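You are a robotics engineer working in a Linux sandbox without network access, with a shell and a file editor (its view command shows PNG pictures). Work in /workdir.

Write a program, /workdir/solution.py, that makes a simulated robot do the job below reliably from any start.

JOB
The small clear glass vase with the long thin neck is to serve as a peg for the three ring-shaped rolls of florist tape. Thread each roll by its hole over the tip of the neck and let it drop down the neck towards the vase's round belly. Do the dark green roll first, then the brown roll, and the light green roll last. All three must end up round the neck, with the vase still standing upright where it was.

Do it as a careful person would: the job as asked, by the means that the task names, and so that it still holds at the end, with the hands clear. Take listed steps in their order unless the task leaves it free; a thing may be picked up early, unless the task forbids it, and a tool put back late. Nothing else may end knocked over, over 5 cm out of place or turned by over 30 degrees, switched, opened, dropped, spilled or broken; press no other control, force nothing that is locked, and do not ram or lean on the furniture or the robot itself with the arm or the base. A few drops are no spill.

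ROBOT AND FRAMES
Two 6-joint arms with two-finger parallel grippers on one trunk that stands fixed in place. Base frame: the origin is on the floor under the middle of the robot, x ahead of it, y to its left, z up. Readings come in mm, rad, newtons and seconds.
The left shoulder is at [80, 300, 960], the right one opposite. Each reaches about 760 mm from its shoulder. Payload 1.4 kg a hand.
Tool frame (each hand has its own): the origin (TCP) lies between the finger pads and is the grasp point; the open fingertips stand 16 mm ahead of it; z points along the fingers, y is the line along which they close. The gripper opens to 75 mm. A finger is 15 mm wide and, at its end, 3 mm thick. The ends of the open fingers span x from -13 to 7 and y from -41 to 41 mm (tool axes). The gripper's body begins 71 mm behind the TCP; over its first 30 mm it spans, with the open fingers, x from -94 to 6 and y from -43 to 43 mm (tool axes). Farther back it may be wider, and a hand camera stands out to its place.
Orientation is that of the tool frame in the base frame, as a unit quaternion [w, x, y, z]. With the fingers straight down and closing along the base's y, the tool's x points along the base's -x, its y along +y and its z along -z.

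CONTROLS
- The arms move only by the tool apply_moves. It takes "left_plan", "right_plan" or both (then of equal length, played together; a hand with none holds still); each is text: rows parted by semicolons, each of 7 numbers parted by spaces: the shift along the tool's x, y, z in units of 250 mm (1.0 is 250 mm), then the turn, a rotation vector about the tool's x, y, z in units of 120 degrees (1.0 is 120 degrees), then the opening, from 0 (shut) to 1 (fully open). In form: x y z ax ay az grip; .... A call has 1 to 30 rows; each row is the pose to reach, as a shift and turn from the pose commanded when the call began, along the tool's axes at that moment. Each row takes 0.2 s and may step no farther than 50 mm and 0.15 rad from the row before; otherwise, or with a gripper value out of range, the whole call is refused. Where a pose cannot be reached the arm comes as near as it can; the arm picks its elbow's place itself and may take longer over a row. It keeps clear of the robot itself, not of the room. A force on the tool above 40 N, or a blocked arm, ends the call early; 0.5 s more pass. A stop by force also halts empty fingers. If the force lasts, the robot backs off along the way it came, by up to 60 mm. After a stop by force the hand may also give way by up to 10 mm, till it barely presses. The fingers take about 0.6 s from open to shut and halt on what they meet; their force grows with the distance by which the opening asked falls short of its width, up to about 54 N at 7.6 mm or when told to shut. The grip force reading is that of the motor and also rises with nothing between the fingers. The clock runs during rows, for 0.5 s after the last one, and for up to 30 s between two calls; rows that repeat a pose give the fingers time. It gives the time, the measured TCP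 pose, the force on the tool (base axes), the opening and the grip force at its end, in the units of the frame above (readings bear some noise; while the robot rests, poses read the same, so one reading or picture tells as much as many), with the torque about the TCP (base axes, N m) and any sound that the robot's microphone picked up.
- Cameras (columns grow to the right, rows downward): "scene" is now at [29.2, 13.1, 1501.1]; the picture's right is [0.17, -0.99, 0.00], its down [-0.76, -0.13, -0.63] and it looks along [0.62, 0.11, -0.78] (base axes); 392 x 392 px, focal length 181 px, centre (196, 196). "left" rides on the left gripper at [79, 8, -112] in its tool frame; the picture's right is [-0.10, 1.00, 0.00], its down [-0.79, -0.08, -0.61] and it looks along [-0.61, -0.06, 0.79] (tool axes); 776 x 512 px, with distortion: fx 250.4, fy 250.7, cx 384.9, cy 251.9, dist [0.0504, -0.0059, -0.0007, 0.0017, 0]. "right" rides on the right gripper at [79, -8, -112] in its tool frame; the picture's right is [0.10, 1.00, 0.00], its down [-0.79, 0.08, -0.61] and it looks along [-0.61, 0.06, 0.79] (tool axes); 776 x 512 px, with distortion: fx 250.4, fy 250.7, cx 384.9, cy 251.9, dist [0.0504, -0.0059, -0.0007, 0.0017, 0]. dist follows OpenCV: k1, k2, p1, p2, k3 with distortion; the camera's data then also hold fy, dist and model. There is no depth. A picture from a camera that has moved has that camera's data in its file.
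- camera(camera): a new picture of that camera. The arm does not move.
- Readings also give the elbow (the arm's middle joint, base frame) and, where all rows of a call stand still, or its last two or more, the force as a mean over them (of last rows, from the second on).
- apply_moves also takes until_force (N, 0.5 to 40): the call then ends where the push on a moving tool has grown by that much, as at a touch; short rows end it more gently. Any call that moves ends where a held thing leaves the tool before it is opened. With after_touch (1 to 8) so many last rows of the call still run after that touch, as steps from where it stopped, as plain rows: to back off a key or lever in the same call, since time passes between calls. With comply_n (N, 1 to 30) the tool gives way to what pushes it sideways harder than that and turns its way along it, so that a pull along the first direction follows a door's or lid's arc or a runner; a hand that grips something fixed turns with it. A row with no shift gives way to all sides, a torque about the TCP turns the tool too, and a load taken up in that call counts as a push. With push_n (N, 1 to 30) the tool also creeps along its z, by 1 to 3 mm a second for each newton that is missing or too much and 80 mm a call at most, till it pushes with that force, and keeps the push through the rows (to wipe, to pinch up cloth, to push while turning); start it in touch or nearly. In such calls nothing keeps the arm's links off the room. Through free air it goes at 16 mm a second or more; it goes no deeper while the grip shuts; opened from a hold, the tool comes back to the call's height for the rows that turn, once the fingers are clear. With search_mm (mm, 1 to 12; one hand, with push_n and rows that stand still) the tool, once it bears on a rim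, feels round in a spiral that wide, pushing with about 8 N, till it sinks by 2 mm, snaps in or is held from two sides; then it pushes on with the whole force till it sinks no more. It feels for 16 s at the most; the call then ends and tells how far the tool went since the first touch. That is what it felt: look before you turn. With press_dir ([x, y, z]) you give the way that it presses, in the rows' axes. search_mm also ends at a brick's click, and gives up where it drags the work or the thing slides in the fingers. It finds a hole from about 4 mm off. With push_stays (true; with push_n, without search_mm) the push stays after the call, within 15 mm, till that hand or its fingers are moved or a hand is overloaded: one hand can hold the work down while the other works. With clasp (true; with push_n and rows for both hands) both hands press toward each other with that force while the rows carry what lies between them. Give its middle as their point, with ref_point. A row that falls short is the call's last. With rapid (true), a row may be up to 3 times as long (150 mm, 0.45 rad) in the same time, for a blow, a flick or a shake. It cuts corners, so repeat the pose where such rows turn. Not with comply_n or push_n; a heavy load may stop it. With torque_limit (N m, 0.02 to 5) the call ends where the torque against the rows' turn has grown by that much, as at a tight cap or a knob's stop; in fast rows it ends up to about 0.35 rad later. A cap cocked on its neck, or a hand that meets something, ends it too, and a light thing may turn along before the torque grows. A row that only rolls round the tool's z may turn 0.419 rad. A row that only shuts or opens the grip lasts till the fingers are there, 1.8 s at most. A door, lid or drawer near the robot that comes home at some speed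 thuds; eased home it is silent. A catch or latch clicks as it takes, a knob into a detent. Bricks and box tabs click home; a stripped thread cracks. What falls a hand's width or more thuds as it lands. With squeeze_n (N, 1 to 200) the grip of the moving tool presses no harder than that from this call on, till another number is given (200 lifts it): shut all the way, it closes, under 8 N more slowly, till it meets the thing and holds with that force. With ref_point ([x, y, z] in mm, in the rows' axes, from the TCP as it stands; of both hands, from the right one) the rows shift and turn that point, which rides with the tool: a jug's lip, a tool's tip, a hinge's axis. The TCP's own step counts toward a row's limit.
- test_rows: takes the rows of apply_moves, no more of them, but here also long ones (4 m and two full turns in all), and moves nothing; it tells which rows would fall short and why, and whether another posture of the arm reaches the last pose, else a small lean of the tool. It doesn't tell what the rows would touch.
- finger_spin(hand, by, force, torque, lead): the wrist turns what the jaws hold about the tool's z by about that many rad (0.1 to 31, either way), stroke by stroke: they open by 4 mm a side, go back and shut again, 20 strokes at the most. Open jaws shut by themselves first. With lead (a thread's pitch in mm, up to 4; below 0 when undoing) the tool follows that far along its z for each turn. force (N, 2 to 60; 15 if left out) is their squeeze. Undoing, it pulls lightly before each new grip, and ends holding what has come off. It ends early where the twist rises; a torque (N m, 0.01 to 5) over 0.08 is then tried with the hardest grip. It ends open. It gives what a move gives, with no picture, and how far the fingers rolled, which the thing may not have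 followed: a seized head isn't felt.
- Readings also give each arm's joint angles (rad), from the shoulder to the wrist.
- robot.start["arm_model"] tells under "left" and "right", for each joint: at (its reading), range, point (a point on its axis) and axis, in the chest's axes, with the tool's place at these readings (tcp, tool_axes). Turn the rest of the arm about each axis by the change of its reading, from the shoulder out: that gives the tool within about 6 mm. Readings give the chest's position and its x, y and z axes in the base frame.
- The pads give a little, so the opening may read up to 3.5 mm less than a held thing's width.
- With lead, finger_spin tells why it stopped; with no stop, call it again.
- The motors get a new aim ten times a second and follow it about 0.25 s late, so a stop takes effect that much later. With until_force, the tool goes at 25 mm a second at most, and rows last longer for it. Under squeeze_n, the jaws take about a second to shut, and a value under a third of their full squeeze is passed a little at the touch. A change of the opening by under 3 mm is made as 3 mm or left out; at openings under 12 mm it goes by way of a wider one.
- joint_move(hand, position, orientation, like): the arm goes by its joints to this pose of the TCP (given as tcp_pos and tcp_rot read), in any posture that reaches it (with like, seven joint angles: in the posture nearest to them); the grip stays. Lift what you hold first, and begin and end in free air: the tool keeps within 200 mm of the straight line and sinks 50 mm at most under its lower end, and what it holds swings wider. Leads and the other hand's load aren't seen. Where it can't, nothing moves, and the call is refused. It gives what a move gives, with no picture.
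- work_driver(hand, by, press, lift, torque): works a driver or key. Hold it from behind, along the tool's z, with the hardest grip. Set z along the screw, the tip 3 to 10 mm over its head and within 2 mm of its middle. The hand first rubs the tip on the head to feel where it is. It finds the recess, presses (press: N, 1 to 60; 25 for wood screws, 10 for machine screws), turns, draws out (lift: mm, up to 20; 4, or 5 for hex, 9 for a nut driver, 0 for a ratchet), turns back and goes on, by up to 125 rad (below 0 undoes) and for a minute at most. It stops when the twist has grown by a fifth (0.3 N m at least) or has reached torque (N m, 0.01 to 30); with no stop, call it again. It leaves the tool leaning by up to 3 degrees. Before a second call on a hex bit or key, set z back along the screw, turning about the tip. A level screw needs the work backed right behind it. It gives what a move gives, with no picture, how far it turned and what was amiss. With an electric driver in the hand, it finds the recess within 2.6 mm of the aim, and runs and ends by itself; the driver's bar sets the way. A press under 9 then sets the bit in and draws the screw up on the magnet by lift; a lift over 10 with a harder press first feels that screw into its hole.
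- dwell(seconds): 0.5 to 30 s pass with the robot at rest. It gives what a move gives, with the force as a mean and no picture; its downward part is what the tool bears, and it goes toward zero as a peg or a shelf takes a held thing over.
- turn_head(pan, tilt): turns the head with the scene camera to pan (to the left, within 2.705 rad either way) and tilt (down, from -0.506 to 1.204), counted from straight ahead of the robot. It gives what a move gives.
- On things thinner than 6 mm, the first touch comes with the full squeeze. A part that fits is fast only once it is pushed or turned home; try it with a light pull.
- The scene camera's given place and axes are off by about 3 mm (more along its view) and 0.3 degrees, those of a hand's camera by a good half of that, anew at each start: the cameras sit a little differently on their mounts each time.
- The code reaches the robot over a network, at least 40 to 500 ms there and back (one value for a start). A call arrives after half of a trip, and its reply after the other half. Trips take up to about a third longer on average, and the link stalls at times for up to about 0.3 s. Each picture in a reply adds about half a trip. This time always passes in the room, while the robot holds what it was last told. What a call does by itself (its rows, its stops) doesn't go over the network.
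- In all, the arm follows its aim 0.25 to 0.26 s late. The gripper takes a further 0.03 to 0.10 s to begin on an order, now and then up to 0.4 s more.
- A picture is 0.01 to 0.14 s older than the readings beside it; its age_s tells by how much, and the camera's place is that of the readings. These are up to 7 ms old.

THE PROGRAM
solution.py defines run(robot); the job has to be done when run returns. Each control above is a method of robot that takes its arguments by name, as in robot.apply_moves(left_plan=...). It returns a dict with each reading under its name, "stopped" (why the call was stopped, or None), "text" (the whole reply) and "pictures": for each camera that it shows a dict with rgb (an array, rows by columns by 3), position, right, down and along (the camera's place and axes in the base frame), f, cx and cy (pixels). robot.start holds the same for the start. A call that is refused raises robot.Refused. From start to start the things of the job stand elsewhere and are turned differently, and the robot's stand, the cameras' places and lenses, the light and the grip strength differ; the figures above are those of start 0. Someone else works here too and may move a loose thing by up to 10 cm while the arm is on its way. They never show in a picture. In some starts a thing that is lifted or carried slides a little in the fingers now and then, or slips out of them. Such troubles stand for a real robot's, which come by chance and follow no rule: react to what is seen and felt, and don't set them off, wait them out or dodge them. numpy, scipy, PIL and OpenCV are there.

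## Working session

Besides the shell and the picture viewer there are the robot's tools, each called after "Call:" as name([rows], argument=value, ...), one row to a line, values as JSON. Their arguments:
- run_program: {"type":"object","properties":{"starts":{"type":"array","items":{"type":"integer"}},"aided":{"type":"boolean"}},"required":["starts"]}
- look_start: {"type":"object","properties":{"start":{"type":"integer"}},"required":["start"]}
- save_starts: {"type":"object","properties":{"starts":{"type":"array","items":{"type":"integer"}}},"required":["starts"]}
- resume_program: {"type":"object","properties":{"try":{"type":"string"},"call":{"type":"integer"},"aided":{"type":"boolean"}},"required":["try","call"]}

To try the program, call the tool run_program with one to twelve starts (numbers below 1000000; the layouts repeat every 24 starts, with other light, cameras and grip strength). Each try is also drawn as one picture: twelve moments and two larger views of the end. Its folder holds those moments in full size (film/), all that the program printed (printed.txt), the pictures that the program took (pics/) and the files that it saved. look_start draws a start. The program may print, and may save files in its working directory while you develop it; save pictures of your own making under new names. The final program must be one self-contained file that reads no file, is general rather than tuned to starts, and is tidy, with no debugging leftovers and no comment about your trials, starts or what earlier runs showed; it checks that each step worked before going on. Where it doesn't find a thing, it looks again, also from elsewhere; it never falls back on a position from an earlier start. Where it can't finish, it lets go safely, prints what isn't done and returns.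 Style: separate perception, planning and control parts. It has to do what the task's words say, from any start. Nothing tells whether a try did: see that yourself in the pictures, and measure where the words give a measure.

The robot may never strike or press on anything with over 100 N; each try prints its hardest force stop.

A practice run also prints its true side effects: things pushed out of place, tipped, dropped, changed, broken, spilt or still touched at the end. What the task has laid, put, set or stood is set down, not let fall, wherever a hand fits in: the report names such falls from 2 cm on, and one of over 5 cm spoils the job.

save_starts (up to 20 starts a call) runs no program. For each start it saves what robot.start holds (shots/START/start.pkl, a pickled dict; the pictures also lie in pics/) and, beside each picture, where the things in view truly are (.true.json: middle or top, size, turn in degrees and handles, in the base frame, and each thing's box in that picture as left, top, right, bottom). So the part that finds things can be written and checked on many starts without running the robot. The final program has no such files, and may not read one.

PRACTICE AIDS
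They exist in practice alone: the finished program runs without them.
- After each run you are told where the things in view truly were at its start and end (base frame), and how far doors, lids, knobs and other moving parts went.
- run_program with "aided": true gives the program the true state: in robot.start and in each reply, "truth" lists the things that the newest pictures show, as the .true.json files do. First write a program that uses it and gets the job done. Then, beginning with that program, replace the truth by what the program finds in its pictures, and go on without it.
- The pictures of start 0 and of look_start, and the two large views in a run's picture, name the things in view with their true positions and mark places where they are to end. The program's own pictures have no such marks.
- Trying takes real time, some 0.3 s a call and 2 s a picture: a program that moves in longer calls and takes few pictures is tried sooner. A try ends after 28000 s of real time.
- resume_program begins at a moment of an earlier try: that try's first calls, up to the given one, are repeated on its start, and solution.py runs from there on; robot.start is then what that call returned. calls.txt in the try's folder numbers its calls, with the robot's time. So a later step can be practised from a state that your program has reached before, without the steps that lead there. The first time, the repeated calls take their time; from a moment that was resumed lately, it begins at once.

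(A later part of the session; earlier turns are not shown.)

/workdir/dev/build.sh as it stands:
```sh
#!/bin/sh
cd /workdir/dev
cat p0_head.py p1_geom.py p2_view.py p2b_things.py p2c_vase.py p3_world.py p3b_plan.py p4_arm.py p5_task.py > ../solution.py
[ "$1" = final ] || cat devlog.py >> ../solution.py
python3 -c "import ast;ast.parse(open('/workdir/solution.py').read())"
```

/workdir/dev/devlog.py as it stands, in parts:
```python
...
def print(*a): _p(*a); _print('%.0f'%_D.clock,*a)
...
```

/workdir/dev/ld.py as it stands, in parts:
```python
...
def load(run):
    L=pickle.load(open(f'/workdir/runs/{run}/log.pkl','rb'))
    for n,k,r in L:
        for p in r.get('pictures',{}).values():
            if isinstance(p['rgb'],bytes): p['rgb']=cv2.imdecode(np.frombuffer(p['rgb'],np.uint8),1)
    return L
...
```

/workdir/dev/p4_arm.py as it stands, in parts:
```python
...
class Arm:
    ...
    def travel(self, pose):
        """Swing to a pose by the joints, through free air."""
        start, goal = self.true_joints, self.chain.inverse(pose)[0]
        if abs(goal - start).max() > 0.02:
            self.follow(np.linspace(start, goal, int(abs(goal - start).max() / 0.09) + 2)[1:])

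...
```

```bash
cd /workdir/dev; cat p5_task.py devlog.py
```

```text
# ------------------------------------------------------------------------------------------------
# Looking: takes the cameras to where they see, and keeps the world up to date
# ------------------------------------------------------------------------------------------------

class Lookout:
    def __init__(self, robot, world, arms):
        self.robot, self.world, self.arms = robot, world, arms

    def other(self, arm):
        return self.arms[arm is self.arms[0]]

    def viewing_pose(self, arm, lane=None):
        """Where an arm looks at the vase, from its own side of the lane in which the other one works."""
        lip = self.world.place("vase")
        azimuth = self.other(arm).chain.bearing(lip) if lane is None else azimuth_of(lane)
        return plan_view(arm.chain, arm.mount, lip, azimuth - SIDE[arm.hand] * np.arange(85, 39, -5), lane)

    def fit(self, arm, name, view):
        """Fit a lying roll or the vase near its believed place."""
        place, spread = self.world.place(name), self.world.spread(arm, name)
        spreads = np.hypot(spread[:3], 3), np.hypot(spread[3:].max(), 0.02)
        if name == "vase":
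            return fit_vase(view, len(self.world.threaded), place, *spreads)
        return fit_roll(view, name, place, UP, *spreads)

    def sight(self, arm, name, view):
        """Where an arm's picture shows a lying roll or the vase's lip, if that is about where it
        should be. The sighting also corrects the arm's readings."""
        view = view.placed(arm.camera_pose)
        seen = self.fit(arm, name, view)
        if seen.clarity < 1 or not self.world.learn(arm, name, seen):
            return None
        return arm.camera_pose.to_base(view.pose.to_local(seen.centre))

    def confirm(self, arm, name):
        """As sight, for a thing that has to be there."""
        place = self.sight(arm, name, arm.look())
        if place is None:
            self.lose(name)
        return place

    def lose(self, name):
        if name == "vase":
            self.world.vase_known = False
        raise StepFailed(f"the {name if name == 'vase' else 'roll'} isn't seen where it was")

    def locate_cameras(self):
        for arm in self.arms:
            for swing in (0, 12, -12):
                arm.travel(parking_pose(arm.hand, swing))
                mount = locate_camera(arm.look(), arm.given_mount, arm.hand)
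                if mount is not None:
                    arm.mount = mount
                    break

    def bench_views(self):
        """Views of the bench, from the head and then from the hands, for as long as more are asked for."""
        for pan in (0.0, 0.4, -0.4):
            self.robot.turn_head(pan=pan, tilt=0.85)
            yield View(self.robot.camera(camera="scene")["pictures"]["scene"])
        for arm in self.arms:
            for pose in survey_poses(arm.hand):
                arm.travel(pose)
                view = arm.look()
                arm.park()
                yield view

    def find_rolls(self):
        """Look for the rolls that aren't yet threaded, until the next of them is seen."""
        names, spots = ROLLS[len(self.world.threaded):], []
        for view in self.bench_views():
            for spot in spot_rolls(view):
                on_neck = lines_up_with_neck(view, spot.place, self.world.place("vase"))
                if not on_neck and all(level_distance(spot.place, known.place) > 45 for known in spots):
                    spots.append(spot)
            places = name_rolls(spots, names)
            if names[0] in places:
                break
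        for name, place in places.items():
            self.world.put(name, place, 6.0)
        self.world.on_bench = list(places)

    def calibrate(self):
        """Learn the errors of both arms from the rolls on the bench, the clearest roll first."""
        self.locate_cameras()
        self.find_rolls()
        for arm in self.arms:
            for pose in survey_poses(arm.hand):
                arm.travel(pose)
                view = arm.look()
                for name in sorted(self.world.on_bench, key=lambda name: -self.fit(arm, name, view).clarity):
                    self.sight(arm, name, view)
            arm.park()

    def find_vase(self):
        """Search for the vase from more and more places, until both arms see it from close by."""
        views = []
        for poses in zip(*(search_poses(arm.hand) for arm in self.arms)):
            for arm, pose in zip(self.arms, poses):
                arm.travel(pose)
                views.append(arm.look())
                arm.park()
            self.world.put("vase", spot_vase(views, len(self.world.threaded)), 7.0)
            if all(self.inspect_vase(arm) for arm in self.arms):
                self.world.vase_known = True
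                return
        raise StepFailed("the vase isn't to be seen")

    def inspect_vase(self, arm, name=None):
        """Go and see that the vase stands there, and that the named roll is round its neck."""
        pose = self.viewing_pose(arm)
        if pose is None:
            return False
        arm.travel(pose)
        seen = self.is_on_neck(arm, name) if name else self.sight(arm, "vase", arm.look()) is not None
        arm.park()
        return seen

    def is_on_neck(self, arm, name):
        """Whether an arm sees the vase upright with a roll round its neck, on top of the earlier ones."""
        view, level = arm.look(), ROLLS.index(name)
        vase = fit_vase(view, level + 1, self.world.place("vase"), 6.0, 0.03)
        seat = vase.centre + (SEAT_HEIGHT + level * ROLL_THICKNESS - VASE_HEIGHT) * UP
        roll = fit_roll(view, name, seat, UP, 5.0, 0.12)
        return min(vase.clarity, roll.clarity) > 1 and norm(roll.centre - seat) < HOLE_RADIUS

    @staticmethod
    def check_hold(arm, name, view):
        """See how a roll sits in the hand now, as it may have slid; False if the picture doesn't tell."""
        if not arm.grips_roll:
            raise StepFailed("it has left the fingers")
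        roughly = fit_roll(view, name, *arm.roll, 7.0, 0.2)
        seen = max((fit_roll(view, name, *guess, 2.5, 0.06) for guess in (arm.roll, roughly[:2])),
                   key=lambda sighting: sighting.clarity)
        if seen.clarity > 1:
            arm.held = Held(arm.pose.to_local(seen.centre), seen.normal @ arm.pose.rot)
        return seen.clarity > 1


class LipGauge:
    """Measures a held roll against the vase's lip, by the cameras of the carrying and the watching
    hand. As the arms err differently, each has its own idea of where the lip is."""

    def __init__(self, lookout, arm, name):
        self.lookout, self.arm, self.name = lookout, arm, name
        self.watcher, self.rolls = lookout.other(arm), len(lookout.world.threaded)
        lookout.check_hold(arm, name, arm.look())
        self.lip, self.watched_lip = lookout.confirm(arm, "vase"), lookout.confirm(self.watcher, "vase")

    def measure(self):
        """Where the roll's centre is from the lip."""
        own_view, side_view = self.arm.look(), self.watcher.look()
        hold_seen = self.lookout.check_hold(self.arm, self.name, own_view)
        centre, normal = self.arm.roll
        if centre[2] > self.lip[2] + ROLL_THICKNESS:
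            vase = fit_vase(side_view, self.rolls, self.watched_lip, 3.0, 0.01)
            if vase.clarity < 0.8 or level_distance(vase.centre, self.watched_lip) > 5:
                self.lookout.lose("vase")
            self.watched_lip += 0.6 * (vase.centre - self.watched_lip)
        for spread in (4.5, 3.0):
            vase = fit_vase(own_view, self.rolls, self.lip, spread, 0.01)
            roll = fit_roll(side_view, self.name, self.watched_lip + centre - self.lip, normal, spread, 0.04)
            estimates = []
            if hold_seen and vase.clarity > 1:
                estimates.append((centre - vase.centre, vase.covariance[:3, :3] + 0.5 * np.eye(3)))
            if roll.clarity > 1:
                estimates.append((roll.centre - self.watched_lip, 2 * roll.covariance[:3, :3] + 0.5 * np.eye(3)))
            if not estimates:
                raise StepFailed("it can't be seen against the vase")
            self.lip = centre - fuse(estimates + [(centre - self.lip, 25 * np.eye(3))])
        return centre - self.lip


# ------------------------------------------------------------------------------------------------
# The job
# ------------------------------------------------------------------------------------------------

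class Job:
    ATTEMPTS = 10       # for each roll

    def __init__(self, robot):
        self.world = World()
        self.arms = [Arm(robot, hand, self.world) for hand in HANDS]
        self.lookout = Lookout(robot, self.world, self.arms)
        self.calibrated = False

    @property
    def threader(self):
        """The arm that reaches the vase best."""
        return min(self.arms, key=lambda arm: level_distance(arm.chain.base, self.world.place("vase")))

    def tilt_needed(self, arm, held):
        return plan_threading(arm.chain, held, self.world.place("vase"))[1]

    def tilt_allowed(self):
        """Beyond this tilt it pays to lay a roll down and have the threading arm grip it afresh."""
        return max(self.tilt_needed(self.threader, held_after(tool_rotation(0, GRASP_PITCH))) + 6, 16)

    def choose_grasp(self, name):
        """Of the arms that can grip a roll, the one that would tilt it least at the vase."""
        options = []
        for arm in (self.threader, self.lookout.other(self.threader)):
            rot = plan_grasp(arm.chain, arm.hand, self.world.place(name), self.world.obstacles(name))
            if rot is not None:
                options.append((arm, rot))
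        if not options:
            raise StepFailed("it is out of reach")
        return min(options, key=lambda option: self.tilt_needed(option[0], held_after(option[1])))

    def pick(self, name):
        """Grip a roll across its diameter and lift it; gives the arm that holds it."""
        arm, rot = self.choose_grasp(name)
        grasp = grasp_at(self.world.place(name), rot)
        arm.travel(raised(arm.chain, grasp.high))
        arm.move(grasp.high)
        grasp = grasp_at(self.lookout.confirm(arm, name), rot)
        for _ in range(3):
            arm.settle(grasp.low, 3.0, step=20.0)
            grasp = grasp_at(self.lookout.confirm(arm, name), rot)
            if level_distance(arm.pose.pos, grasp.low.pos) < 3.0:
                break
        arm.settle(grasp.grip, 1.8, step=5.0)
        arm.grip()
        if not arm.grips_roll:
            raise StepFailed("the fingers missed it")
        arm.held = held_after(rot)
        self.world.on_bench.remove(name)
        arm.move(arm.pose.shifted(25 * UP), step=12.0)
        self.lookout.check_hold(arm, name, arm.look())
        arm.rise()
        return arm

    def lay_down(self, arm, name):
        """Set the held roll down on a free place, from which the threading arm can take it."""
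        place, rot = plan_relay(arm, self.threader, self.world.obstacles())
        arm.travel(raised(arm.chain, resting(arm.held, place, rot)))
        arm.move(resting(arm.held, place, rot).shifted(25 * UP))
        self.lookout.check_hold(arm, name, arm.look())
        arm.settle(resting(arm.held, place, rot), 2.5, step=4.0)
        arm.release()
        arm.move(arm.pose.shifted(25 * UP - 15 * ahead_of(rot)), step=12.0)

    def thread(self, arm, name):
        """Take the held roll over the lip and down the neck, let it drop and see that it is there."""
        watcher, lip = self.lookout.other(arm), self.world.place("vase")
        lane = heading(arm.chain.bearing(lip))
        waiting = pose_with(arm.held.centre, lip - 115 * lane + 60 * UP, tool_rotation(azimuth_of(lane), 48))
        watching = self.lookout.viewing_pose(watcher, lane)
        if watching is None:
            raise StepFailed("there is no place from which to watch")
        watcher.travel(watching)
        arm.travel(waiting)
        gauge = LipGauge(self.lookout, arm, name)
        rot = self.pass_lip(arm, gauge, lane)
        try:
            drop = 12 + 15 * np.sin(np.radians(tilt_of(arm.held, rot)))
            height = SEAT_HEIGHT + len(self.world.threaded) * ROLL_THICKNESS + drop
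            arm.settle(pose_with(arm.held.centre, gauge.lip + (height - VASE_HEIGHT) * UP, rot), 4.0)
        finally:
            arm.release()
            arm.move(arm.pose.shifted(10 * UP - 25 * lane), arm.pose.shifted(30 * UP - 90 * lane), step=12.0)
        if not self.lookout.is_on_neck(watcher, name):
            raise StepFailed("it isn't seen round the neck")
        self.world.threaded.append(name)

    def pass_lip(self, arm, gauge, lane):
        """Centre the roll over the lip and lower it until the lip is through its hole; gives the
        tool's orientation."""
        def go(offset, slack):
            arm.settle(pose_with(arm.held.centre, gauge.lip + offset, rot), slack, axis=rot @ arm.held.normal)
            return gauge.measure()

        rot = self.threading_rotation(arm, gauge.lip)
        arm.move(pose_with(arm.held.centre, gauge.lip - 45 * lane + (HOVER + 12) * UP, rot))
        for _ in range(8):
            rot = self.threading_rotation(arm, gauge.lip, rot)
            if norm(np.cross(go(hover_offset(arm.held, rot), 5.0), rot @ arm.held.normal)) > 2.2:
                continue
            hovering, through = arm.pose, False
            try:
                offset = go(-10 * UP + 4 * np.sin(np.radians(tilt_of(arm.held, rot))) * lane, 6.0)
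                through = offset[2] < 0 and norm(offset[:2]) < HOLE_RADIUS - 6
            finally:
                if not through:
                    arm.move(hovering, step=8.0)
            if through:
                return rot
        raise StepFailed("it doesn't go over the lip")

    def threading_rotation(self, arm, lip, present=None):
        """The tool's orientation at the lip: the present one, unless the reach or a slide rules it out."""
        rot, tilt = plan_threading(arm.chain, arm.held, lip)
        if present is not None and tilt_of(arm.held, present) < min(tilt, MOST_TILT) + 4:
            if reaches_neck(arm.chain, arm.held, lip, present):
                return present
        if rot is None or tilt > self.tilt_allowed() + 2:
            raise StepFailed("held like this, it can't be brought over the vase")
        return rot

    def clear_hands(self, name):
        """Set down a roll that is still held, open the fingers and take both arms out of the way."""
        for arm in sorted(self.arms, key=lambda arm: arm.held is not None):
            if arm.held is not None and arm.grips_roll:
                arm.rise()
                self.lay_down(arm, name)
            elif arm.opening < FULL_OPENING or arm.width < FULL_OPENING - 1:
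                arm.release()
            arm.park()

    def attempt(self, name):
        """From any state, thread a roll, or at least bring it within reach of the threading arm."""
        self.clear_hands(name)
        if not self.calibrated:
            self.lookout.calibrate()
            self.calibrated = True
        if not self.world.vase_known:
            self.lookout.find_vase()
        self.lookout.find_rolls()
        if name in self.world.on_bench:
            arm = self.pick(name)
            if self.tilt_needed(arm, arm.held) <= self.tilt_allowed():
                self.thread(arm, name)
        elif any(self.lookout.inspect_vase(arm, name) for arm in self.arms):
            self.world.threaded.append(name)
        else:
            raise StepFailed("it isn't to be seen")

    def work_on(self, name):
        """Whether a roll got threaded. After repeated trouble, nothing that was learnt is trusted."""
        failures = 0
        for _ in range(self.ATTEMPTS):
            try:
                self.attempt(name)
            except StepFailed as reason:
                print(f"Trouble with the {name} roll: {reason}.")
                failures += 1
                if failures % 3 == 0:
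                    self.world.doubt()
                    self.calibrated = False
            if name in self.world.threaded:
                return True
        return False

    def finish(self, name):
        for _ in range(3):
            try:
                return self.clear_hands(name)
            except StepFailed as reason:
                print(f"Trouble in clearing the hands: {reason}.")


def run(robot):
    job = Job(robot)
    for name in ROLLS:
        if not job.work_on(name):
            break
    job.finish(name)
    left = ROLLS[len(job.world.threaded):]
    print(f"Not threaded: {', '.join(left)}." if left else "All three rolls are round the vase's neck.")

import pickle as _pickle, sys as _sys
np.set_printoptions(precision=1,suppress=True,linewidth=220)
_NAME={'dark green florist tape':'dark green','florist tape':'brown','light green florist tape':'light green','bud vase':'vase'}
class _D: L=None; truth={}; clock=0; fits=[]; out=[]; job=None
def _p(*a): _D.out.append(' '.join(['%.1f'%_D.clock]+[str(x) for x in a]))
class _Logged:
    def __init__(s,r): s._r=r; s.log=[('start',{},r.start)]; s.start=r.start; s.Refused=r.Refused
    def __getattr__(s,n):
        f=getattr(s._r,n)
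        def g(**k):
            r=f(**k); s.log.append((n,k,r)); _D.clock=r.get('clock',_D.clock)
            if n=='camera':
                r['pictures'][k['camera']]['idx']=len(s.log)-1
                for t in r.get('truth',[]):
                    if t['name'] in _NAME: _D.truth[_NAME[t['name']]]=np.array(t['centre'],float)
            if r.get('stopped'): _p('STOPPED',r['stopped'])
            return r
        return g
_vi=View.__init__
def _vinit(s,p): _vi(s,p); s.idx=p.get('idx')
View.__init__=_vinit
def _wrapfit(f,isroll):
    def g(view,*a):
        r=f(view,*a); name=a[0] if isroll else 'vase'; exp=a[1]; who=_sys._getframe(1).f_code.co_name; who=_sys._getframe(2).f_code.co_name if who in('fit','<genexpr>') else who
        t=_D.truth.get(name); t=None if t is None else t+(0 if isroll else 75*UP); cam=_D.L.log[view.idx][1]['camera']
        _D.fits.append(dict(idx=view.idx,pose=tuple(view.pose),name=name,args=a,res=tuple(r),truth=t,who=who,cam=cam,alltruth=dict(_D.truth)))
        if who not in('<lambda>','check_hold'): _p('  fit',len(_D.fits)-1,who,cam,name,'clar %.2f'%r.clarity,'d',r.centre-exp,'n',np.degrees(r.normal[:2]),'err',None if t is None else r.centre-t)
        return r
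    return g
fit_roll=_wrapfit(fit_roll,True); fit_vase=_wrapfit(fit_vase,False)
def _wrap(cls,n,show):
    f=getattr(cls,n)
    def g(s,*a,**k):
        r=f(s,*a,**k); m=show(s,a,r)
        if m is not None: _p(n,*m)
        return r
    setattr(cls,n,g)
def _rel(n):
    T=_D.truth
    return T[n]-T['vase']-75*UP if n in T and 'vase' in T else None
_wrap(Arm,'settle',lambda s,a,r:(s.hand,'miss',s.pose.pos-a[0].pos,np.degrees(turn_vector(s.pose.rot@a[0].rot.T)),'F',_D.L.log[-1][2][s.hand+'_wrist_force'],'elbow %.2f'%s.true_joints[2],'call',len(_D.L.log)-1))
_wrap(Arm,'grip',lambda s,a,r:(s.hand,s.width,'call',len(_D.L.log)-1))
_wrap(Arm,'release',lambda s,a,r:(s.hand,s.width,'call',len(_D.L.log)-1))
_wrap(Job,'lay_down',lambda s,a,r:(a[0].hand,))
_wrap(Lookout,'is_on_neck',lambda s,a,r:(a[1],r))
_wrap(LipGauge,'measure',lambda s,a,r:(r,'true',_rel(s.name),'tilt %.0f'%tilt_of(s.arm.held,s.arm.pose.rot)))
_ch=Lookout.check_hold
def _chk(arm,name,view):
    r=_ch(arm,name,view); _p('check_hold',r,len(_D.fits)-1,'clar %.2f'%max(f['res'][3] for f in _D.fits[-2:]),arm.held.centre,'pitch %.1f'%level_pitch(arm.held),'ny %.1f'%np.degrees(arm.held.normal[1])); return r
Lookout.check_hold=staticmethod(_chk)
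_wrap(Job,'choose_grasp',lambda s,a,r:(a[0],r[0].hand,round(level_pitch(held_after(r[1]))),'tilt',s.tilt_needed(r[0],held_after(r[1]))))
_wrap(Lookout,'find_rolls',lambda s,a,r:(*[(n,s.world.place(n)[:2]) for n in s.world.on_bench],))
_wrap(World,'learn',lambda s,a,r:None if r else ('REJECTED',a[1]))
_print=print
def print(*a): _p(*a); _print('%.0f'%_D.clock,*a)
_run=run
def run(robot):
    L=_D.L=_Logged(robot); _D.fits=[]; _D.out=[]; _D.truth={}
    try: _run(L)
    finally:
        open('trace.txt','w').write('\n'.join(_D.out)+'\n')
        for n,k,r in L.log:
            for p in r.get('pictures',{}).values():
                if isinstance(p['rgb'],np.ndarray): p['rgb']=cv2.imencode('.png',p['rgb'])[1].tobytes()
        _pickle.dump(L.log,open('log.pkl','wb')); _pickle.dump(_D.fits,open('fits.pkl','wb'))
```

Call:
run_program(starts=[205,211,213,214], aided=true)

```text
start 205: the program ran to its end; ended at 311 s after 152 calls; force stops 0; side effects: none; picture: runs/015_start205/film.png
truly, at the start (base frame, mm): dark green florist tape middle [598.0, -172.0, 766.0], turned -161.0 degrees; bud vase middle [730.0, -83.0, 835.0], turned 133.0 degrees; florist tape middle [497.0, -6.0, 766.0], turned 116.0 degrees; light green florist tape middle [610.0, -36.0, 766.0], turned -132.0 degrees
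truly, at the end (base frame, mm): dark green florist tape middle [730.0, -83.0, 836.0], turned -167.0 degrees; bud vase middle [730.0, -83.0, 835.0], turned 133.0 degrees; florist tape middle [733.0, -85.0, 848.0], turned 91.0 degrees; light green florist tape middle [731.0, -81.0, 860.0], turned -145.0 degrees
truly, parts that move: glue gun trigger turns from 0 (shut) to 18 (open) degrees: -0 at the start, -0 to -0 on the way, -0 at the end; wire stand turns from 0 (shut) to 95 (open) degrees: 0.1 at the start, 0.1 to 0.1 on the way, 0.1 at the end; pliers handle turns from 0 (shut) to 24 (open) degrees: 12 at the start, 12 to 12 on the way, 12 at the end; glue gun switch turns from -12 (shut) to 12 (open) degrees: -12 at the start, -12 to -12 on the way, -12 at the end
311 All three rolls are round the vase's neck.

start 211: the program ran to its end; ended at 336 s after 185 calls; force stops 0; side effects: none; picture: runs/015_start211/film.png
truly, at the start (base frame, mm): dark green florist tape middle [645.0, -159.0, 766.0], turned -62.0 degrees; bud vase middle [753.0, 50.0, 835.0], turned -43.0 degrees; florist tape middle [509.0, -103.0, 766.0], turned 1.0 degrees; light green florist tape middle [587.0, 123.0, 766.0], turned -90.0 degrees
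truly, at the end (base frame, mm): dark green florist tape middle [753.0, 50.0, 837.0], turned -13.0 degrees; bud vase middle [753.0, 50.0, 835.0], turned -43.0 degrees; florist tape middle [754.0, 51.0, 849.0], turned 22.0 degrees; light green florist tape middle [750.0, 49.0, 861.0], turned -96.0 degrees
truly, parts that move: glue gun switch turns from -12 (shut) to 12 (open) degrees: -12 at the start, -12 to -12 on the way, -12 at the end; glue gun trigger turns from 0 (shut) to 18 (open) degrees: -0 at the start, -0 to -0 on the way, -0 at the end; wire stand turns from 0 (shut) to 95 (open) degrees: 0.1 at the start, 0.1 to 0.1 on the way, 0.1 at the end; pliers handle turns from 0 (shut) to 24 (open) degrees: 12 at the start, 12 to 12 on the way, 12 at the end
336 All three rolls are round the vase's neck.

start 213: the program ran to its end; ended at 262 s after 142 calls; force stops 0; side effects: none; picture: runs/015_start213/film.png
truly, at the start (base frame, mm): dark green florist tape middle [511.0, -175.0, 766.0], turned 61.0 degrees; bud vase middle [665.0, -85.0, 835.0], turned -170.0 degrees; florist tape middle [561.0, -27.0, 766.0], turned 14.0 degrees; light green florist tape middle [578.0, 170.0, 766.0], turned 118.0 degrees
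truly, at the end (base frame, mm): dark green florist tape middle [664.0, -86.0, 837.0], turned 69.0 degrees; bud vase middle [665.0, -85.0, 835.0], turned -170.0 degrees; florist tape middle [665.0, -87.0, 849.0], turned 5.0 degrees; light green florist tape middle [667.0, -85.0, 861.0], turned 103.0 degrees; crepe petal middle [654.0, 462.0, 761.0], its own corners [[641.0, 437.0, 762.0], [677.0, 454.0, 762.0], [660.0, 486.0, 762.0], [626.0, 465.0, 762.0]], 100% lying open; crepe petal middle [692.0, 527.0, 761.0], its own corners [[667.0, 514.0, 762.0], [707.0, 508.0, 762.0], [711.0, 542.0, 762.0], [670.0, 545.0, 761.0]], 100% lying open; crepe petal middle [678.0, 392.0, 762.0], its own corners [[658.0, 372.0, 762.0], [698.0, 378.0, 761.0], [691.0, 412.0, 761.0], [652.0, 403.0, 762.0]], 100% lying open; crepe petal middle [667.0, 332.0, 761.0], its own corners [[641.0, 320.0, 762.0], [681.0, 311.0, 762.0], [687.0, 347.0, 762.0], [646.0, 352.0, 761.0]], 100% lying open
truly, parts that move: glue gun trigger turns from 0 (shut) to 18 (open) degrees: -0 at the start, -0 to -0 on the way, -0 at the end; glue gun switch turns from -12 (shut) to 12 (open) degrees: -12 at the start, -12 to -12 on the way, -12 at the end; wire stand turns from 0 (shut) to 95 (open) degrees: 0.1 at the start, 0.1 to 0.1 on the way, 0.1 at the end; pliers handle turns from 0 (shut) to 24 (open) degrees: 12 at the start, 12 to 12 on the way, 12 at the end
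262 All three rolls are round the vase's neck.

start 214: the program ran to its end; ended at 336 s after 170 calls; force stops 0; side effects: none; picture: runs/015_start214/film.png
truly, at the start (base frame, mm): dark green florist tape middle [463.0, -168.0, 766.0], turned -146.0 degrees; bud vase middle [689.0, -73.0, 835.0], turned 178.0 degrees; florist tape middle [538.0, -41.0, 766.0], turned 165.0 degrees; light green florist tape middle [629.0, 84.0, 766.0], turned -128.0 degrees
truly, at the end (base frame, mm): dark green florist tape middle [689.0, -74.0, 837.0], turned -153.0 degrees; bud vase middle [689.0, -73.0, 835.0], turned 178.0 degrees; florist tape middle [689.0, -75.0, 849.0], turned 147.0 degrees; light green florist tape middle [691.0, -74.0, 861.0], turned -142.0 degrees; crepe petal middle [704.0, 462.0, 761.0], its own corners [[691.0, 437.0, 762.0], [727.0, 454.0, 762.0], [710.0, 485.0, 762.0], [676.0, 465.0, 762.0]], 100% lying open; crepe petal middle [728.0, 392.0, 762.0], its own corners [[708.0, 372.0, 762.0], [748.0, 378.0, 761.0], [741.0, 412.0, 761.0], [702.0, 403.0, 762.0]], 100% lying open; crepe petal middle [742.0, 527.0, 761.0], its own corners [[717.0, 514.0, 762.0], [757.0, 508.0, 762.0], [761.0, 542.0, 762.0], [720.0, 545.0, 761.0]], 100% lying open; crepe petal middle [717.0, 332.0, 761.0], its own corners [[691.0, 320.0, 762.0], [731.0, 311.0, 762.0], [737.0, 347.0, 762.0], [696.0, 352.0, 761.0]], 100% lying open
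truly, parts that move: glue gun trigger turns from 0 (shut) to 18 (open) degrees: -0 at the start, -0 to -0 on the way, -0 at the end; wire stand turns from 0 (shut) to 95 (open) degrees: 0.1 at the start, 0.1 to 0.1 on the way, 0.1 at the end; glue gun switch turns from -12 (shut) to 12 (open) degrees: -12 at the start, -12 to -12 on the way, -12 at the end; pliers handle turns from 0 (shut) to 24 (open) degrees: 12 at the start, 12 to 12 on the way, 12 at the end
238 Trouble with the light green roll: the left arm stopped: out of reach.
336 All three rolls are round the vase's neck.
```

```bash
cd /workdir/runs; grep -v "^[0-9.]*   fit" 015_start214/trace.txt | cut -c1-200
```

```text
12.7 find_rolls ('dark green', array([ 466., -174.])) ('light green', array([632.,  76.])) ('brown', array([540., -48.]))
82.6 find_rolls ('dark green', array([ 466., -174.])) ('light green', array([632.,  76.])) ('brown', array([540., -48.]))
82.6 choose_grasp dark green right 50 tilt 4.0
92.0 settle right miss [-0.3 -0.7 -0.7] [ 0.1  0.  -0.2] F [1.6, 0.2, -2.5] elbow 2.54 call 35
95.1 settle right miss [-0.6 -0.  -0.5] [ 0.1 -0.3  0. ] F [-1.9, -1.1, 1.2] elbow 2.42 call 37
97.3 grip right 65.0 call 38
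99.0 check_hold True 30 clar 2.50 [4.8 0.1 9.5] pitch 50.7 ny -0.2
111.3 check_hold True 33 clar 2.74 [4.8 0.1 9.7] pitch 51.0 ny -0.2
116.4 settle right miss [-1.1  0.7  0.5] [ 0.1 -0.1 -0.2] F [-9.9, -3.5, -2.0] elbow 0.84 call 48
116.4 check_hold True 38 clar 2.79 [4.8 0.1 9.6] pitch 51.0 ny -0.2
116.4 measure [-0.6  1.9 26.2] true [-2.  1. 27.] tilt 4
119.7 settle right miss [-0.6 -0.1 -3.5] [-0.3  0.5  0.4] F [5.3, 1.8, -0.6] elbow 0.84 call 52
119.7 check_hold True 46 clar 2.82 [4.8 0.1 9.6] pitch 51.0 ny -0.2
119.7 measure [-3.9  1.  22.6] true [-5.  1. 23.] tilt 3
121.6 settle right miss [ 0.3 -0.5 -0.4] [-0.  -0.2 -0.1] F [0.1, 1.1, -1.1] elbow 0.85 call 55
121.6 check_hold True 54 clar 2.82 [4.8 0.1 9.6] pitch 51.0 ny -0.2
121.6 measure [-1.4  0.  26.6] true [-3. -1. 27.] tilt 4
124.5 settle right miss [-0.7  0.3  2.1] [-0.1  0.1 -0.1] F [0.1, 0.6, 1.6] elbow 0.94 call 58
124.5 check_hold True 62 clar 2.88 [4.8 0.1 9.5] pitch 51.0 ny -0.2
124.5 measure [-0.7 -0.1 -6.4] true [-1. -1. -6.] tilt 4
128.1 settle right miss [-0.8  0.1  1.7] [-0.1  0.1 -0.1] F [1.2, 0.7, 0.7] elbow 1.06 call 61
129.7 release right 75.0 call 62
133.0 is_on_neck dark green True
147.4 find_rolls ('light green', array([632.,  76.])) ('brown', array([540., -48.]))
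147.4 choose_grasp brown right 50 tilt 4.0
157.1 settle right miss [-0.9  0.4 -1.3] [-0.3  0.2 -0. ] F [-3.9, -2.0, 2.6] elbow 1.98 call 73
161.4 settle right miss [-0.7  0.  -1. ] [-0.   0.1 -0. ] F [-0.9, -0.2, 1.1] elbow 1.84 call 76
163.7 grip right 65.0 call 77
165.4 check_hold True 73 clar 2.37 [ 3.4  0.1 10. ] pitch 50.3 ny -0.2
176.5 check_hold True 76 clar 2.74 [ 3.6  0.1 10. ] pitch 51.1 ny -0.3
181.5 settle right miss [-0.6  0.6  1.2] [ 0.1 -0.2  0.2] F [-8.4, -2.4, -1.8] elbow 0.85 call 87
181.5 check_hold True 81 clar 2.71 [ 3.7  0.1 10. ] pitch 51.1 ny -0.4
181.5 measure [-0.1  1.7 27.3] true [-2.  1. 28.] tilt 4
183.4 settle right miss [-0.7 -0.4 -4.7] [-0.3  0.4 -0.2] F [11.1, 4.5, 0.8] elbow 0.87 call 90
183.4 check_hold True 89 clar 2.84 [ 3.6  0.1 10.1] pitch 51.1 ny -0.3
183.4 measure [-2.8 -0.9 21.1] true [-4. -2. 22.] tilt 3
186.2 settle right miss [-0.  -0.7 -0.9] [-0.1  0.4 -0.1] F [0.8, 1.5, 1.6] elbow 0.95 call 93
186.2 check_hold True 97 clar 2.90 [ 3.4  0.1 10. ] pitch 50.6 ny -0.3
186.2 measure [-0.1 -0.3 -8.8] true [-1. -2. -9.] tilt 4
189.1 settle right miss [-0.1 -1.   2.3] [ 0.   0.2 -0.1] F [0.3, -0.3, 1.1] elbow 1.04 call 96
190.6 release right 75.0 call 97
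194.0 is_on_neck brown True
208.5 find_rolls ('light green', array([632.,  76.]))
208.5 choose_grasp light green right 50 tilt 4.0
219.9 settle right miss [ 0.2 -1.1  0.1] [ 0.2  0.1 -0.1] F [-5.9, -4.7, 1.5] elbow 1.06 call 108
225.6 settle right miss [ 1.  -0.5 -0.8] [ 0.1 -0.2 -0. ] F [3.5, 2.6, 2.0] elbow 0.69 call 112
227.9 grip right 65.5 call 113
229.6 check_hold True 108 clar 2.96 [4.5 0.2 8.2] pitch 50.9 ny 0.0
238.5 Trouble with the light green roll: the left arm stopped: out of reach.
251.1 check_hold True 111 clar 3.07 [4.5 0.2 8.3] pitch 50.8 ny -0.0
255.5 settle right miss [-0.9 -0.1  0.5] [ 0.3 -0.1  0. ] F [-3.3, -1.6, 2.2] elbow 1.87 call 123
257.2 release right 75.0 call 124
258.8 lay_down right
267.7 find_rolls ('light green', array([504.,   0.]))
267.7 choose_grasp light green right 50 tilt 4.0
278.9 settle right miss [-0.5 -0.6 -0.7] [-0.1 -0.  -0.3] F [-2.1, -2.6, 1.9] elbow 2.02 call 134
282.1 settle right miss [-0.1  0.4  0.7] [-0.1 -0.3  0.1] F [-3.2, -2.5, 1.3] elbow 1.88 call 136
284.3 grip right 65.4 call 137
286.0 check_hold True 116 clar 2.98 [ 5.5  0.1 10.6] pitch 50.7 ny -0.6
297.9 check_hold True 119 clar 2.92 [ 5.8  0.  10.3] pitch 52.4 ny -1.2
305.5 settle right miss [ 0.4 -0.  -0.7] [ 0.2 -0.2 -0.3] F [-0.8, -1.3, 1.0] elbow 0.89 call 150
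305.5 check_hold True 124 clar 3.04 [ 5.6  0.1 10.3] pitch 52.2 ny -1.1
305.5 measure [ 0.1  1.4 26.1] true [ 0.  1. 26.] tilt 5
309.0 settle right miss [-0.9  0.  -2.1] [0.1 0.6 0. ] F [-1.4, 0.0, -3.0] elbow 0.89 call 154
309.0 check_hold True 132 clar 3.02 [ 5.7  0.1 10.3] pitch 52.4 ny -1.1
309.0 measure [-3.6  0.1 23.8] true [-4.  0. 24.] tilt 4
310.9 settle right miss [-0.1  0.9  1. ] [-0.  -0.2 -0. ] F [-2.0, -0.5, -2.5] elbow 0.89 call 157
310.9 check_hold True 140 clar 2.94 [ 5.7  0.1 10.3] pitch 52.2 ny -1.1
310.9 measure [-1.9 -0.1 28.1] true [-2.  0. 28.] tilt 4
315.1 settle right miss [0.1 0.9 0.8] [ 0.1 -0.4  0. ] F [-6.9, -2.9, -0.4] elbow 0.99 call 161
315.1 check_hold True 148 clar 2.82 [ 5.8  0.1 10.5] pitch 52.6 ny -1.0
315.1 measure [ 1.1 -0.2 -8.2] true [ 1. -2. -8.] tilt 4
317.8 settle right miss [0.6 0.5 0.6] [ 0.1 -0.2  0. ] F [0.1, -0.2, 1.1] elbow 1.05 call 164
319.4 release right 75.0 call 165
322.7 is_on_neck light green True
336.0 All three rolls are round the vase's neck.
```

View /workdir/runs/015_start214/film.png

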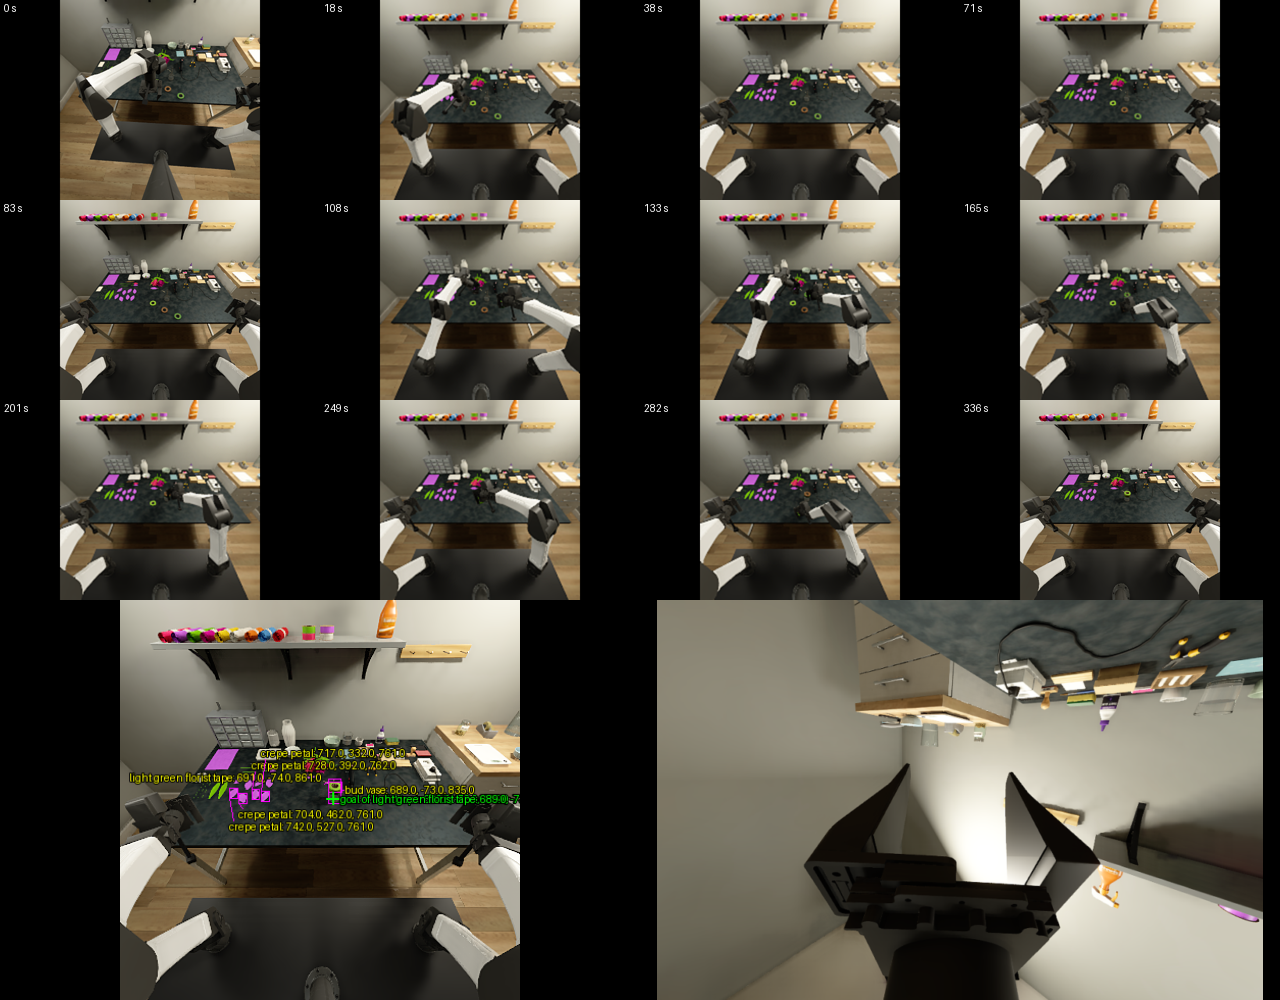

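```bash
cd /workdir/runs/015_start214; python3 - <<'E'
import pickle
L=pickle.load(open('log.pkl','rb'))
for i in range(115,120):
    n,k,r=L[i]
    t=r['text']
    print(i,n,list(k), r['left_tcp_pos'], r['right_tcp_pos'])
    if 'out of reach' in t: print(t[:900])
E
cd ..; for s in 205 211 213; do echo == $s; grep -v "^[0-9.]*   fit" 015_start$s/trace.txt | grep -E "measure|REJ|STOP|grip|lay|Trouble|choose" | cut -c1-120; done
```

```text
== 205
89.7 choose_grasp dark green right 50 tilt 12.0
111.2 grip right 66.7 call 42
132.0 measure [-2.2 -0.2 24.4] true [-3.  0. 25.] tilt 12
139.9 measure [-6.2 -0.9 26.6] true [-7. -1. 26.] tilt 12
144.6 measure [ 2.3  0.5 -2.6] true [ 0.  0. -5.] tilt 12
168.3 choose_grasp brown right 50 tilt 12.0
184.4 grip right 65.9 call 82
204.3 measure [-1.4 -1.7 27.3] true [-2. -2. 28.] tilt 12
209.7 measure [-6.  -3.1 22.6] true [-6. -3. 22.] tilt 12
213.1 measure [ 2.  -0.1 -3. ] true [ 0. -1. -7.] tilt 12
237.8 choose_grasp light green right 50 tilt 12.0
258.7 grip right 65.9 call 123
280.1 measure [-0.3 -1.9 28. ] true [ 0. -2. 28.] tilt 13
285.5 measure [-5.6 -2.9 23.8] true [-6. -2. 23.] tilt 13
288.9 measure [ 1.9  1.2 -5.2] true [ 1.  1. -6.] tilt 13
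== 211
83.8 choose_grasp dark green right 50 tilt inf
104.0 grip right 65.1 call 43
120.0 lay_down right
128.6 choose_grasp dark green left 50 tilt 18.0
143.7 grip left 67.1 call 64
163.5 measure [-5.7  4.1 27.1] true [-6.  5. 27.] tilt 18
165.2 measure [-6.8  4.3 20.4] true [-7.  5. 20.] tilt 18
170.1 measure [ 1.8  0.8 -8.2] true [ 1.  2. -9.] tilt 18
194.2 choose_grasp brown left 50 tilt 18.0
215.1 grip left 64.7 call 107
234.3 measure [-4.9  3.5 28.3] true [-5.  4. 28.] tilt 18
236.1 measure [-6.   5.2 17. ] true [-8.  6. 21.] tilt 18
244.2 measure [-7.2  1.8 31.2] true [-8.  3. 31.] tilt 18
245.9 measure [-9.5  1.1 25.5] true [-10.   2.  25.] tilt 18
250.0 measure [-8.6  1.8 23.3] true [-9.  3. 23.] tilt 18
253.9 measure [  2.9   1.9 -11.8] true [  1.   2. -12.] tilt 18
276.0 choose_grasp light green left 50 tilt 18.0
291.2 grip left 65.5 call 160
312.0 measure [-4.7  1.4 19.2] true [-7.  2. 23.] tilt 19
314.4 measure [ 0.8 -0.5 -5.7] true [-2. -1. -6.] tilt 19
== 213
81.0 choose_grasp dark green right 50 tilt 2.0
96.8 grip right 65.1 call 40
115.3 measure [-4.2  0.6 25.8] true [-5.  0. 26.] tilt 2
116.9 measure [-2.4  0.6 27.7] true [-3.  0. 28.] tilt 2
119.5 measure [-0.1 -1.5 -9. ] true [ 0. -1. -8.] tilt 2
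141.7 choose_grasp brown right 50 tilt 2.0
156.3 grip right 64.9 call 75
174.4 measure [-4.2 -1.8 26.7] true [-5. -3. 27.] tilt 2
176.1 measure [-0.8 -0.8 26.9] true [-2. -1. 28.] tilt 2
180.0 measure [ -0.1  -1.4 -11.3] true [ -1.  -3. -11.] tilt 2
201.2 choose_grasp light green left 50 tilt 16.0
215.9 grip left 65.2 call 113
233.3 measure [-4.3  0.  26.4] true [-5.  1. 26.] tilt 16
237.8 measure [-6.7  2.  24. ] true [-7.  2. 24.] tilt 16
240.4 measure [ 0.4 -1.4 -6.7] true [ 0. -1. -5.] tilt 16Traceback (most recent call last):
  File "<stdin>", line 6, in <module>
KeyError: 'left_tcp_pos'
```

```bash
cd /workdir/runs/015_start214; python3 - <<'E'
import pickle
L=pickle.load(open('log.pkl','rb'))
for i in range(114,120):
    n,k,r=L[i]
    t=r['text']
    print(i,n,list(k), r.get('left_tcp_pos'), r.get('right_tcp_pos'))
    if 'out of reach' in t: print(t[:900])
E
cd ..; grep -E "measure|settle|check" 015_start211/trace.txt | sed -n 28,62p | cut -c1-150
```

```text
114 apply_moves ['right_plan'] [343.7, 498.9, 1027.9] [625.0, 84.6, 805.6]
115 camera ['camera'] None None
116 apply_moves ['right_plan'] [343.6, 498.9, 1027.9] [592.4, 60.8, 986.5]
117 apply_moves ['left_plan'] [646.6, 114.6, 1004.0] [592.1, 30.8, 971.3]
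clock: 238.5
left_tcp_pos: [646.6, 114.6, 1004.0]
left_tcp_rot: [0.417, 0.406, 0.802, -0.134]
left_wrist_force: [-6.6, 11.2, -2.2]
left_moment: [-0.72, 0.27, -0.39]
left_grip_width: 74.3
left_grasp_force: 0.0
left_joint angles: [0.227, 0.869, 0.0, 0.702, 0.745, 1.145, -0.522]
left_elbow: [276.0, 249.9, 1130.8]
left hand out of reach, approached as far as the arm can: row 25 (row 25: the arm would meet the other arm; short by 16.0 mm and 0.035 rad)
right_tcp_pos: [592.1, 30.8, 971.3]
right_tcp_rot: [0.38, -0.237, 0.887, 0.111]
right_wrist_force: [6.4, -1.0, 2.3]
right_moment: [0.84, -0.4, 0.25]
right_grip_width: 65.5
right_grasp_force: 26.9
right_joint angles: [0.557, 0.962, 0.0, 0.623, 0.745, 1.581, 0.031]
right_elbow: [261.1, -175.0, 1111.0]
left joints allow a turn about the tool's z of: [0.0, -2.618]
chest position: [0.0, 0.1, 960.1]
chest axes: [[1.0, 0.0, 0.0], [0.0, 1.0, 0.0], [0.0
118 apply_moves ['left_plan'] [367.1, 483.5, 1023.6] [590.2, 56.9, 981.7]
119 apply_moves ['right_plan'] [366.9, 483.6, 1023.4] [496.2, 5.0, 983.3]
170.1 check_hold True 63 clar 2.97 [ 6.  -0.   9.2] pitch 50.4 ny 0.3
170.1   fit 64 measure left vase clar 1.52 d [-0.6 -0.8 -2. ] n [0.1 0.3] err [-12.    6.1  -1.8]
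170.1   fit 65 measure right dark green clar 2.09 d [0.8 0.9 1.8] n [-16.8   6.5] err [-7.6  8.3  0.4]
170.1   fit 66 measure left vase clar 1.53 d [-0. -0. -0.] n [0.1 0.3] err [-12.    6.1  -1.8]
170.1   fit 67 measure right dark green clar 2.09 d [ 0.2  0.2 -0. ] n [-16.8   6.4] err [-7.6  8.3  0.5]
170.1 measure [ 1.8  0.8 -8.2] true [ 1.  2. -9.] tilt 18
173.3 settle left miss [0.1 0.2 0.9] [0.1 0.1 0.2] F [-0.4, -0.3, 1.7] elbow 0.86 call 85
204.9 settle left miss [0.4 1.  0.5] [0.4 0.  0.2] F [-2.6, 4.1, 1.0] elbow 1.68 call 99
207.4 settle left miss [-0.7 -0.2 -0.7] [-0.1 -0.1  0. ] F [3.3, -1.9, -0.7] elbow 1.70 call 102
212.7 settle left miss [-0.3 -0.8 -0.5] [ 0.1 -0.1 -0.1] F [-0.5, 1.8, 2.1] elbow 1.52 call 106
216.8 check_hold True 75 clar 2.91 [ 5.9 -0.  10.1] pitch 50.1 ny 0.6
229.1 check_hold True 78 clar 2.90 [ 6. -0. 10.] pitch 50.3 ny 0.5
234.3 settle left miss [ 0.5 -0.   1.8] [-0.3 -0.3  0.1] F [-9.5, 3.2, -0.2] elbow 0.80 call 117
234.3 check_hold True 83 clar 3.22 [ 5.9 -0.  10.2] pitch 50.4 ny 0.6
234.3   fit 84 measure right vase clar 1.97 d [ 0.6  0.1 -1.1] n [-0.  -0.1] err [-11.1  11.1  -0.9]
234.3   fit 85 measure left vase clar 2.40 d [ 3.6 -3.2 -1. ] n [-0.2 -0.4] err [-5.   6.7 -2.3]
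234.3   fit 86 measure right brown clar 2.41 d [4.2 2.9 0.1] n [-16.3   8.2] err [-9.2 12.8 -0.8]
234.3   fit 87 measure left vase clar 2.29 d [ 1.7 -0.8 -0.2] n [ 0. -0.] err [-8.7  8.4 -2.2]
234.3   fit 88 measure right brown clar 2.41 d [ 2.1  1.6 -0.5] n [-16.3   8.2] err [-9.5 12.3 -0.7]
234.3 measure [-4.9  3.5 28.3] true [-5.  4. 28.] tilt 18
236.1 settle left miss [ 0.4 -0.1 -2.9] [0.2 0.3 0.1] F [6.2, -2.3, -0.5] elbow 0.81 call 120
236.1 check_hold True 91 clar 3.23 [ 5.9 -0.  10.1] pitch 50.4 ny 0.6
236.1   fit 92 measure right vase clar 2.05 d [ 0.2  0.2 -0.1] n [ 0. -0.] err [-11.2  11.2  -0.6]
236.1   fit 93 measure left vase clar 2.18 d [ 1.2 -2.5  9.2] n [-0.5 -0. ] err [-9.5  6.8  7.2]
236.1   fit 94 measure right brown clar 2.02 d [ 2.1  3.3 -2. ] n [-15.9   7.4] err [-8.5 11.4 -0.8]
236.1   fit 95 measure left vase clar 2.18 d [ 1.9 -0.4  3.4] n [-0.5 -0. ] err [-10.    6.9   7.2]
236.1   fit 96 measure right brown clar 2.01 d [1.4 1.6 4. ] n [-15.5   7.2] err [-8.1 11.8 -0.6]
236.1 measure [-6.   5.2 17. ] true [-8.  6. 21.] tilt 18
242.9 settle left miss [0.9 0.3 1.3] [-0.1 -0.5  0.2] F [-1.0, 0.0, -1.8] elbow 0.81 call 127
244.2 check_hold True 99 clar 3.18 [ 5.9 -0.  10.1] pitch 50.5 ny 0.6
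244.2   fit 100 measure right vase clar 2.06 d [ 2.4 -0.6  0.3] n [-0.2 -0. ] err [-8.8 10.6 -0.2]
244.2   fit 101 measure left vase clar 2.54 d [ 8.2 -1.9 -4.2] n [-0.1 -0.3] err [-3.9  5.2 -0.4]
244.2   fit 102 measure right brown clar 2.44 d [2.8 2.  3.7] n [-16.2   7.6] err [-5.7 13.1 -0.6]
244.2   fit 103 measure left vase clar 2.29 d [ 4.  -1.4 -0.2] n [-0.1 -0.1] err [-7.4  6.9 -0.4]
244.2   fit 104 measure right brown clar 2.44 d [2.3 1.6 0. ] n [-16.2   7.7] err [-6.8 11.5 -0.3]
```

```bash
cd /workdir/dev; python3 - <<'E'
s=open('p5_task.py').read()
s=s.replace("""        watcher.travel(watching)
        arm.travel(waiting)
""","""        arm.travel(waiting)
        watcher.travel(watching)
""")
open('p5_task.py','w').write(s)
E
./build.sh
```

```text
(no output)
```

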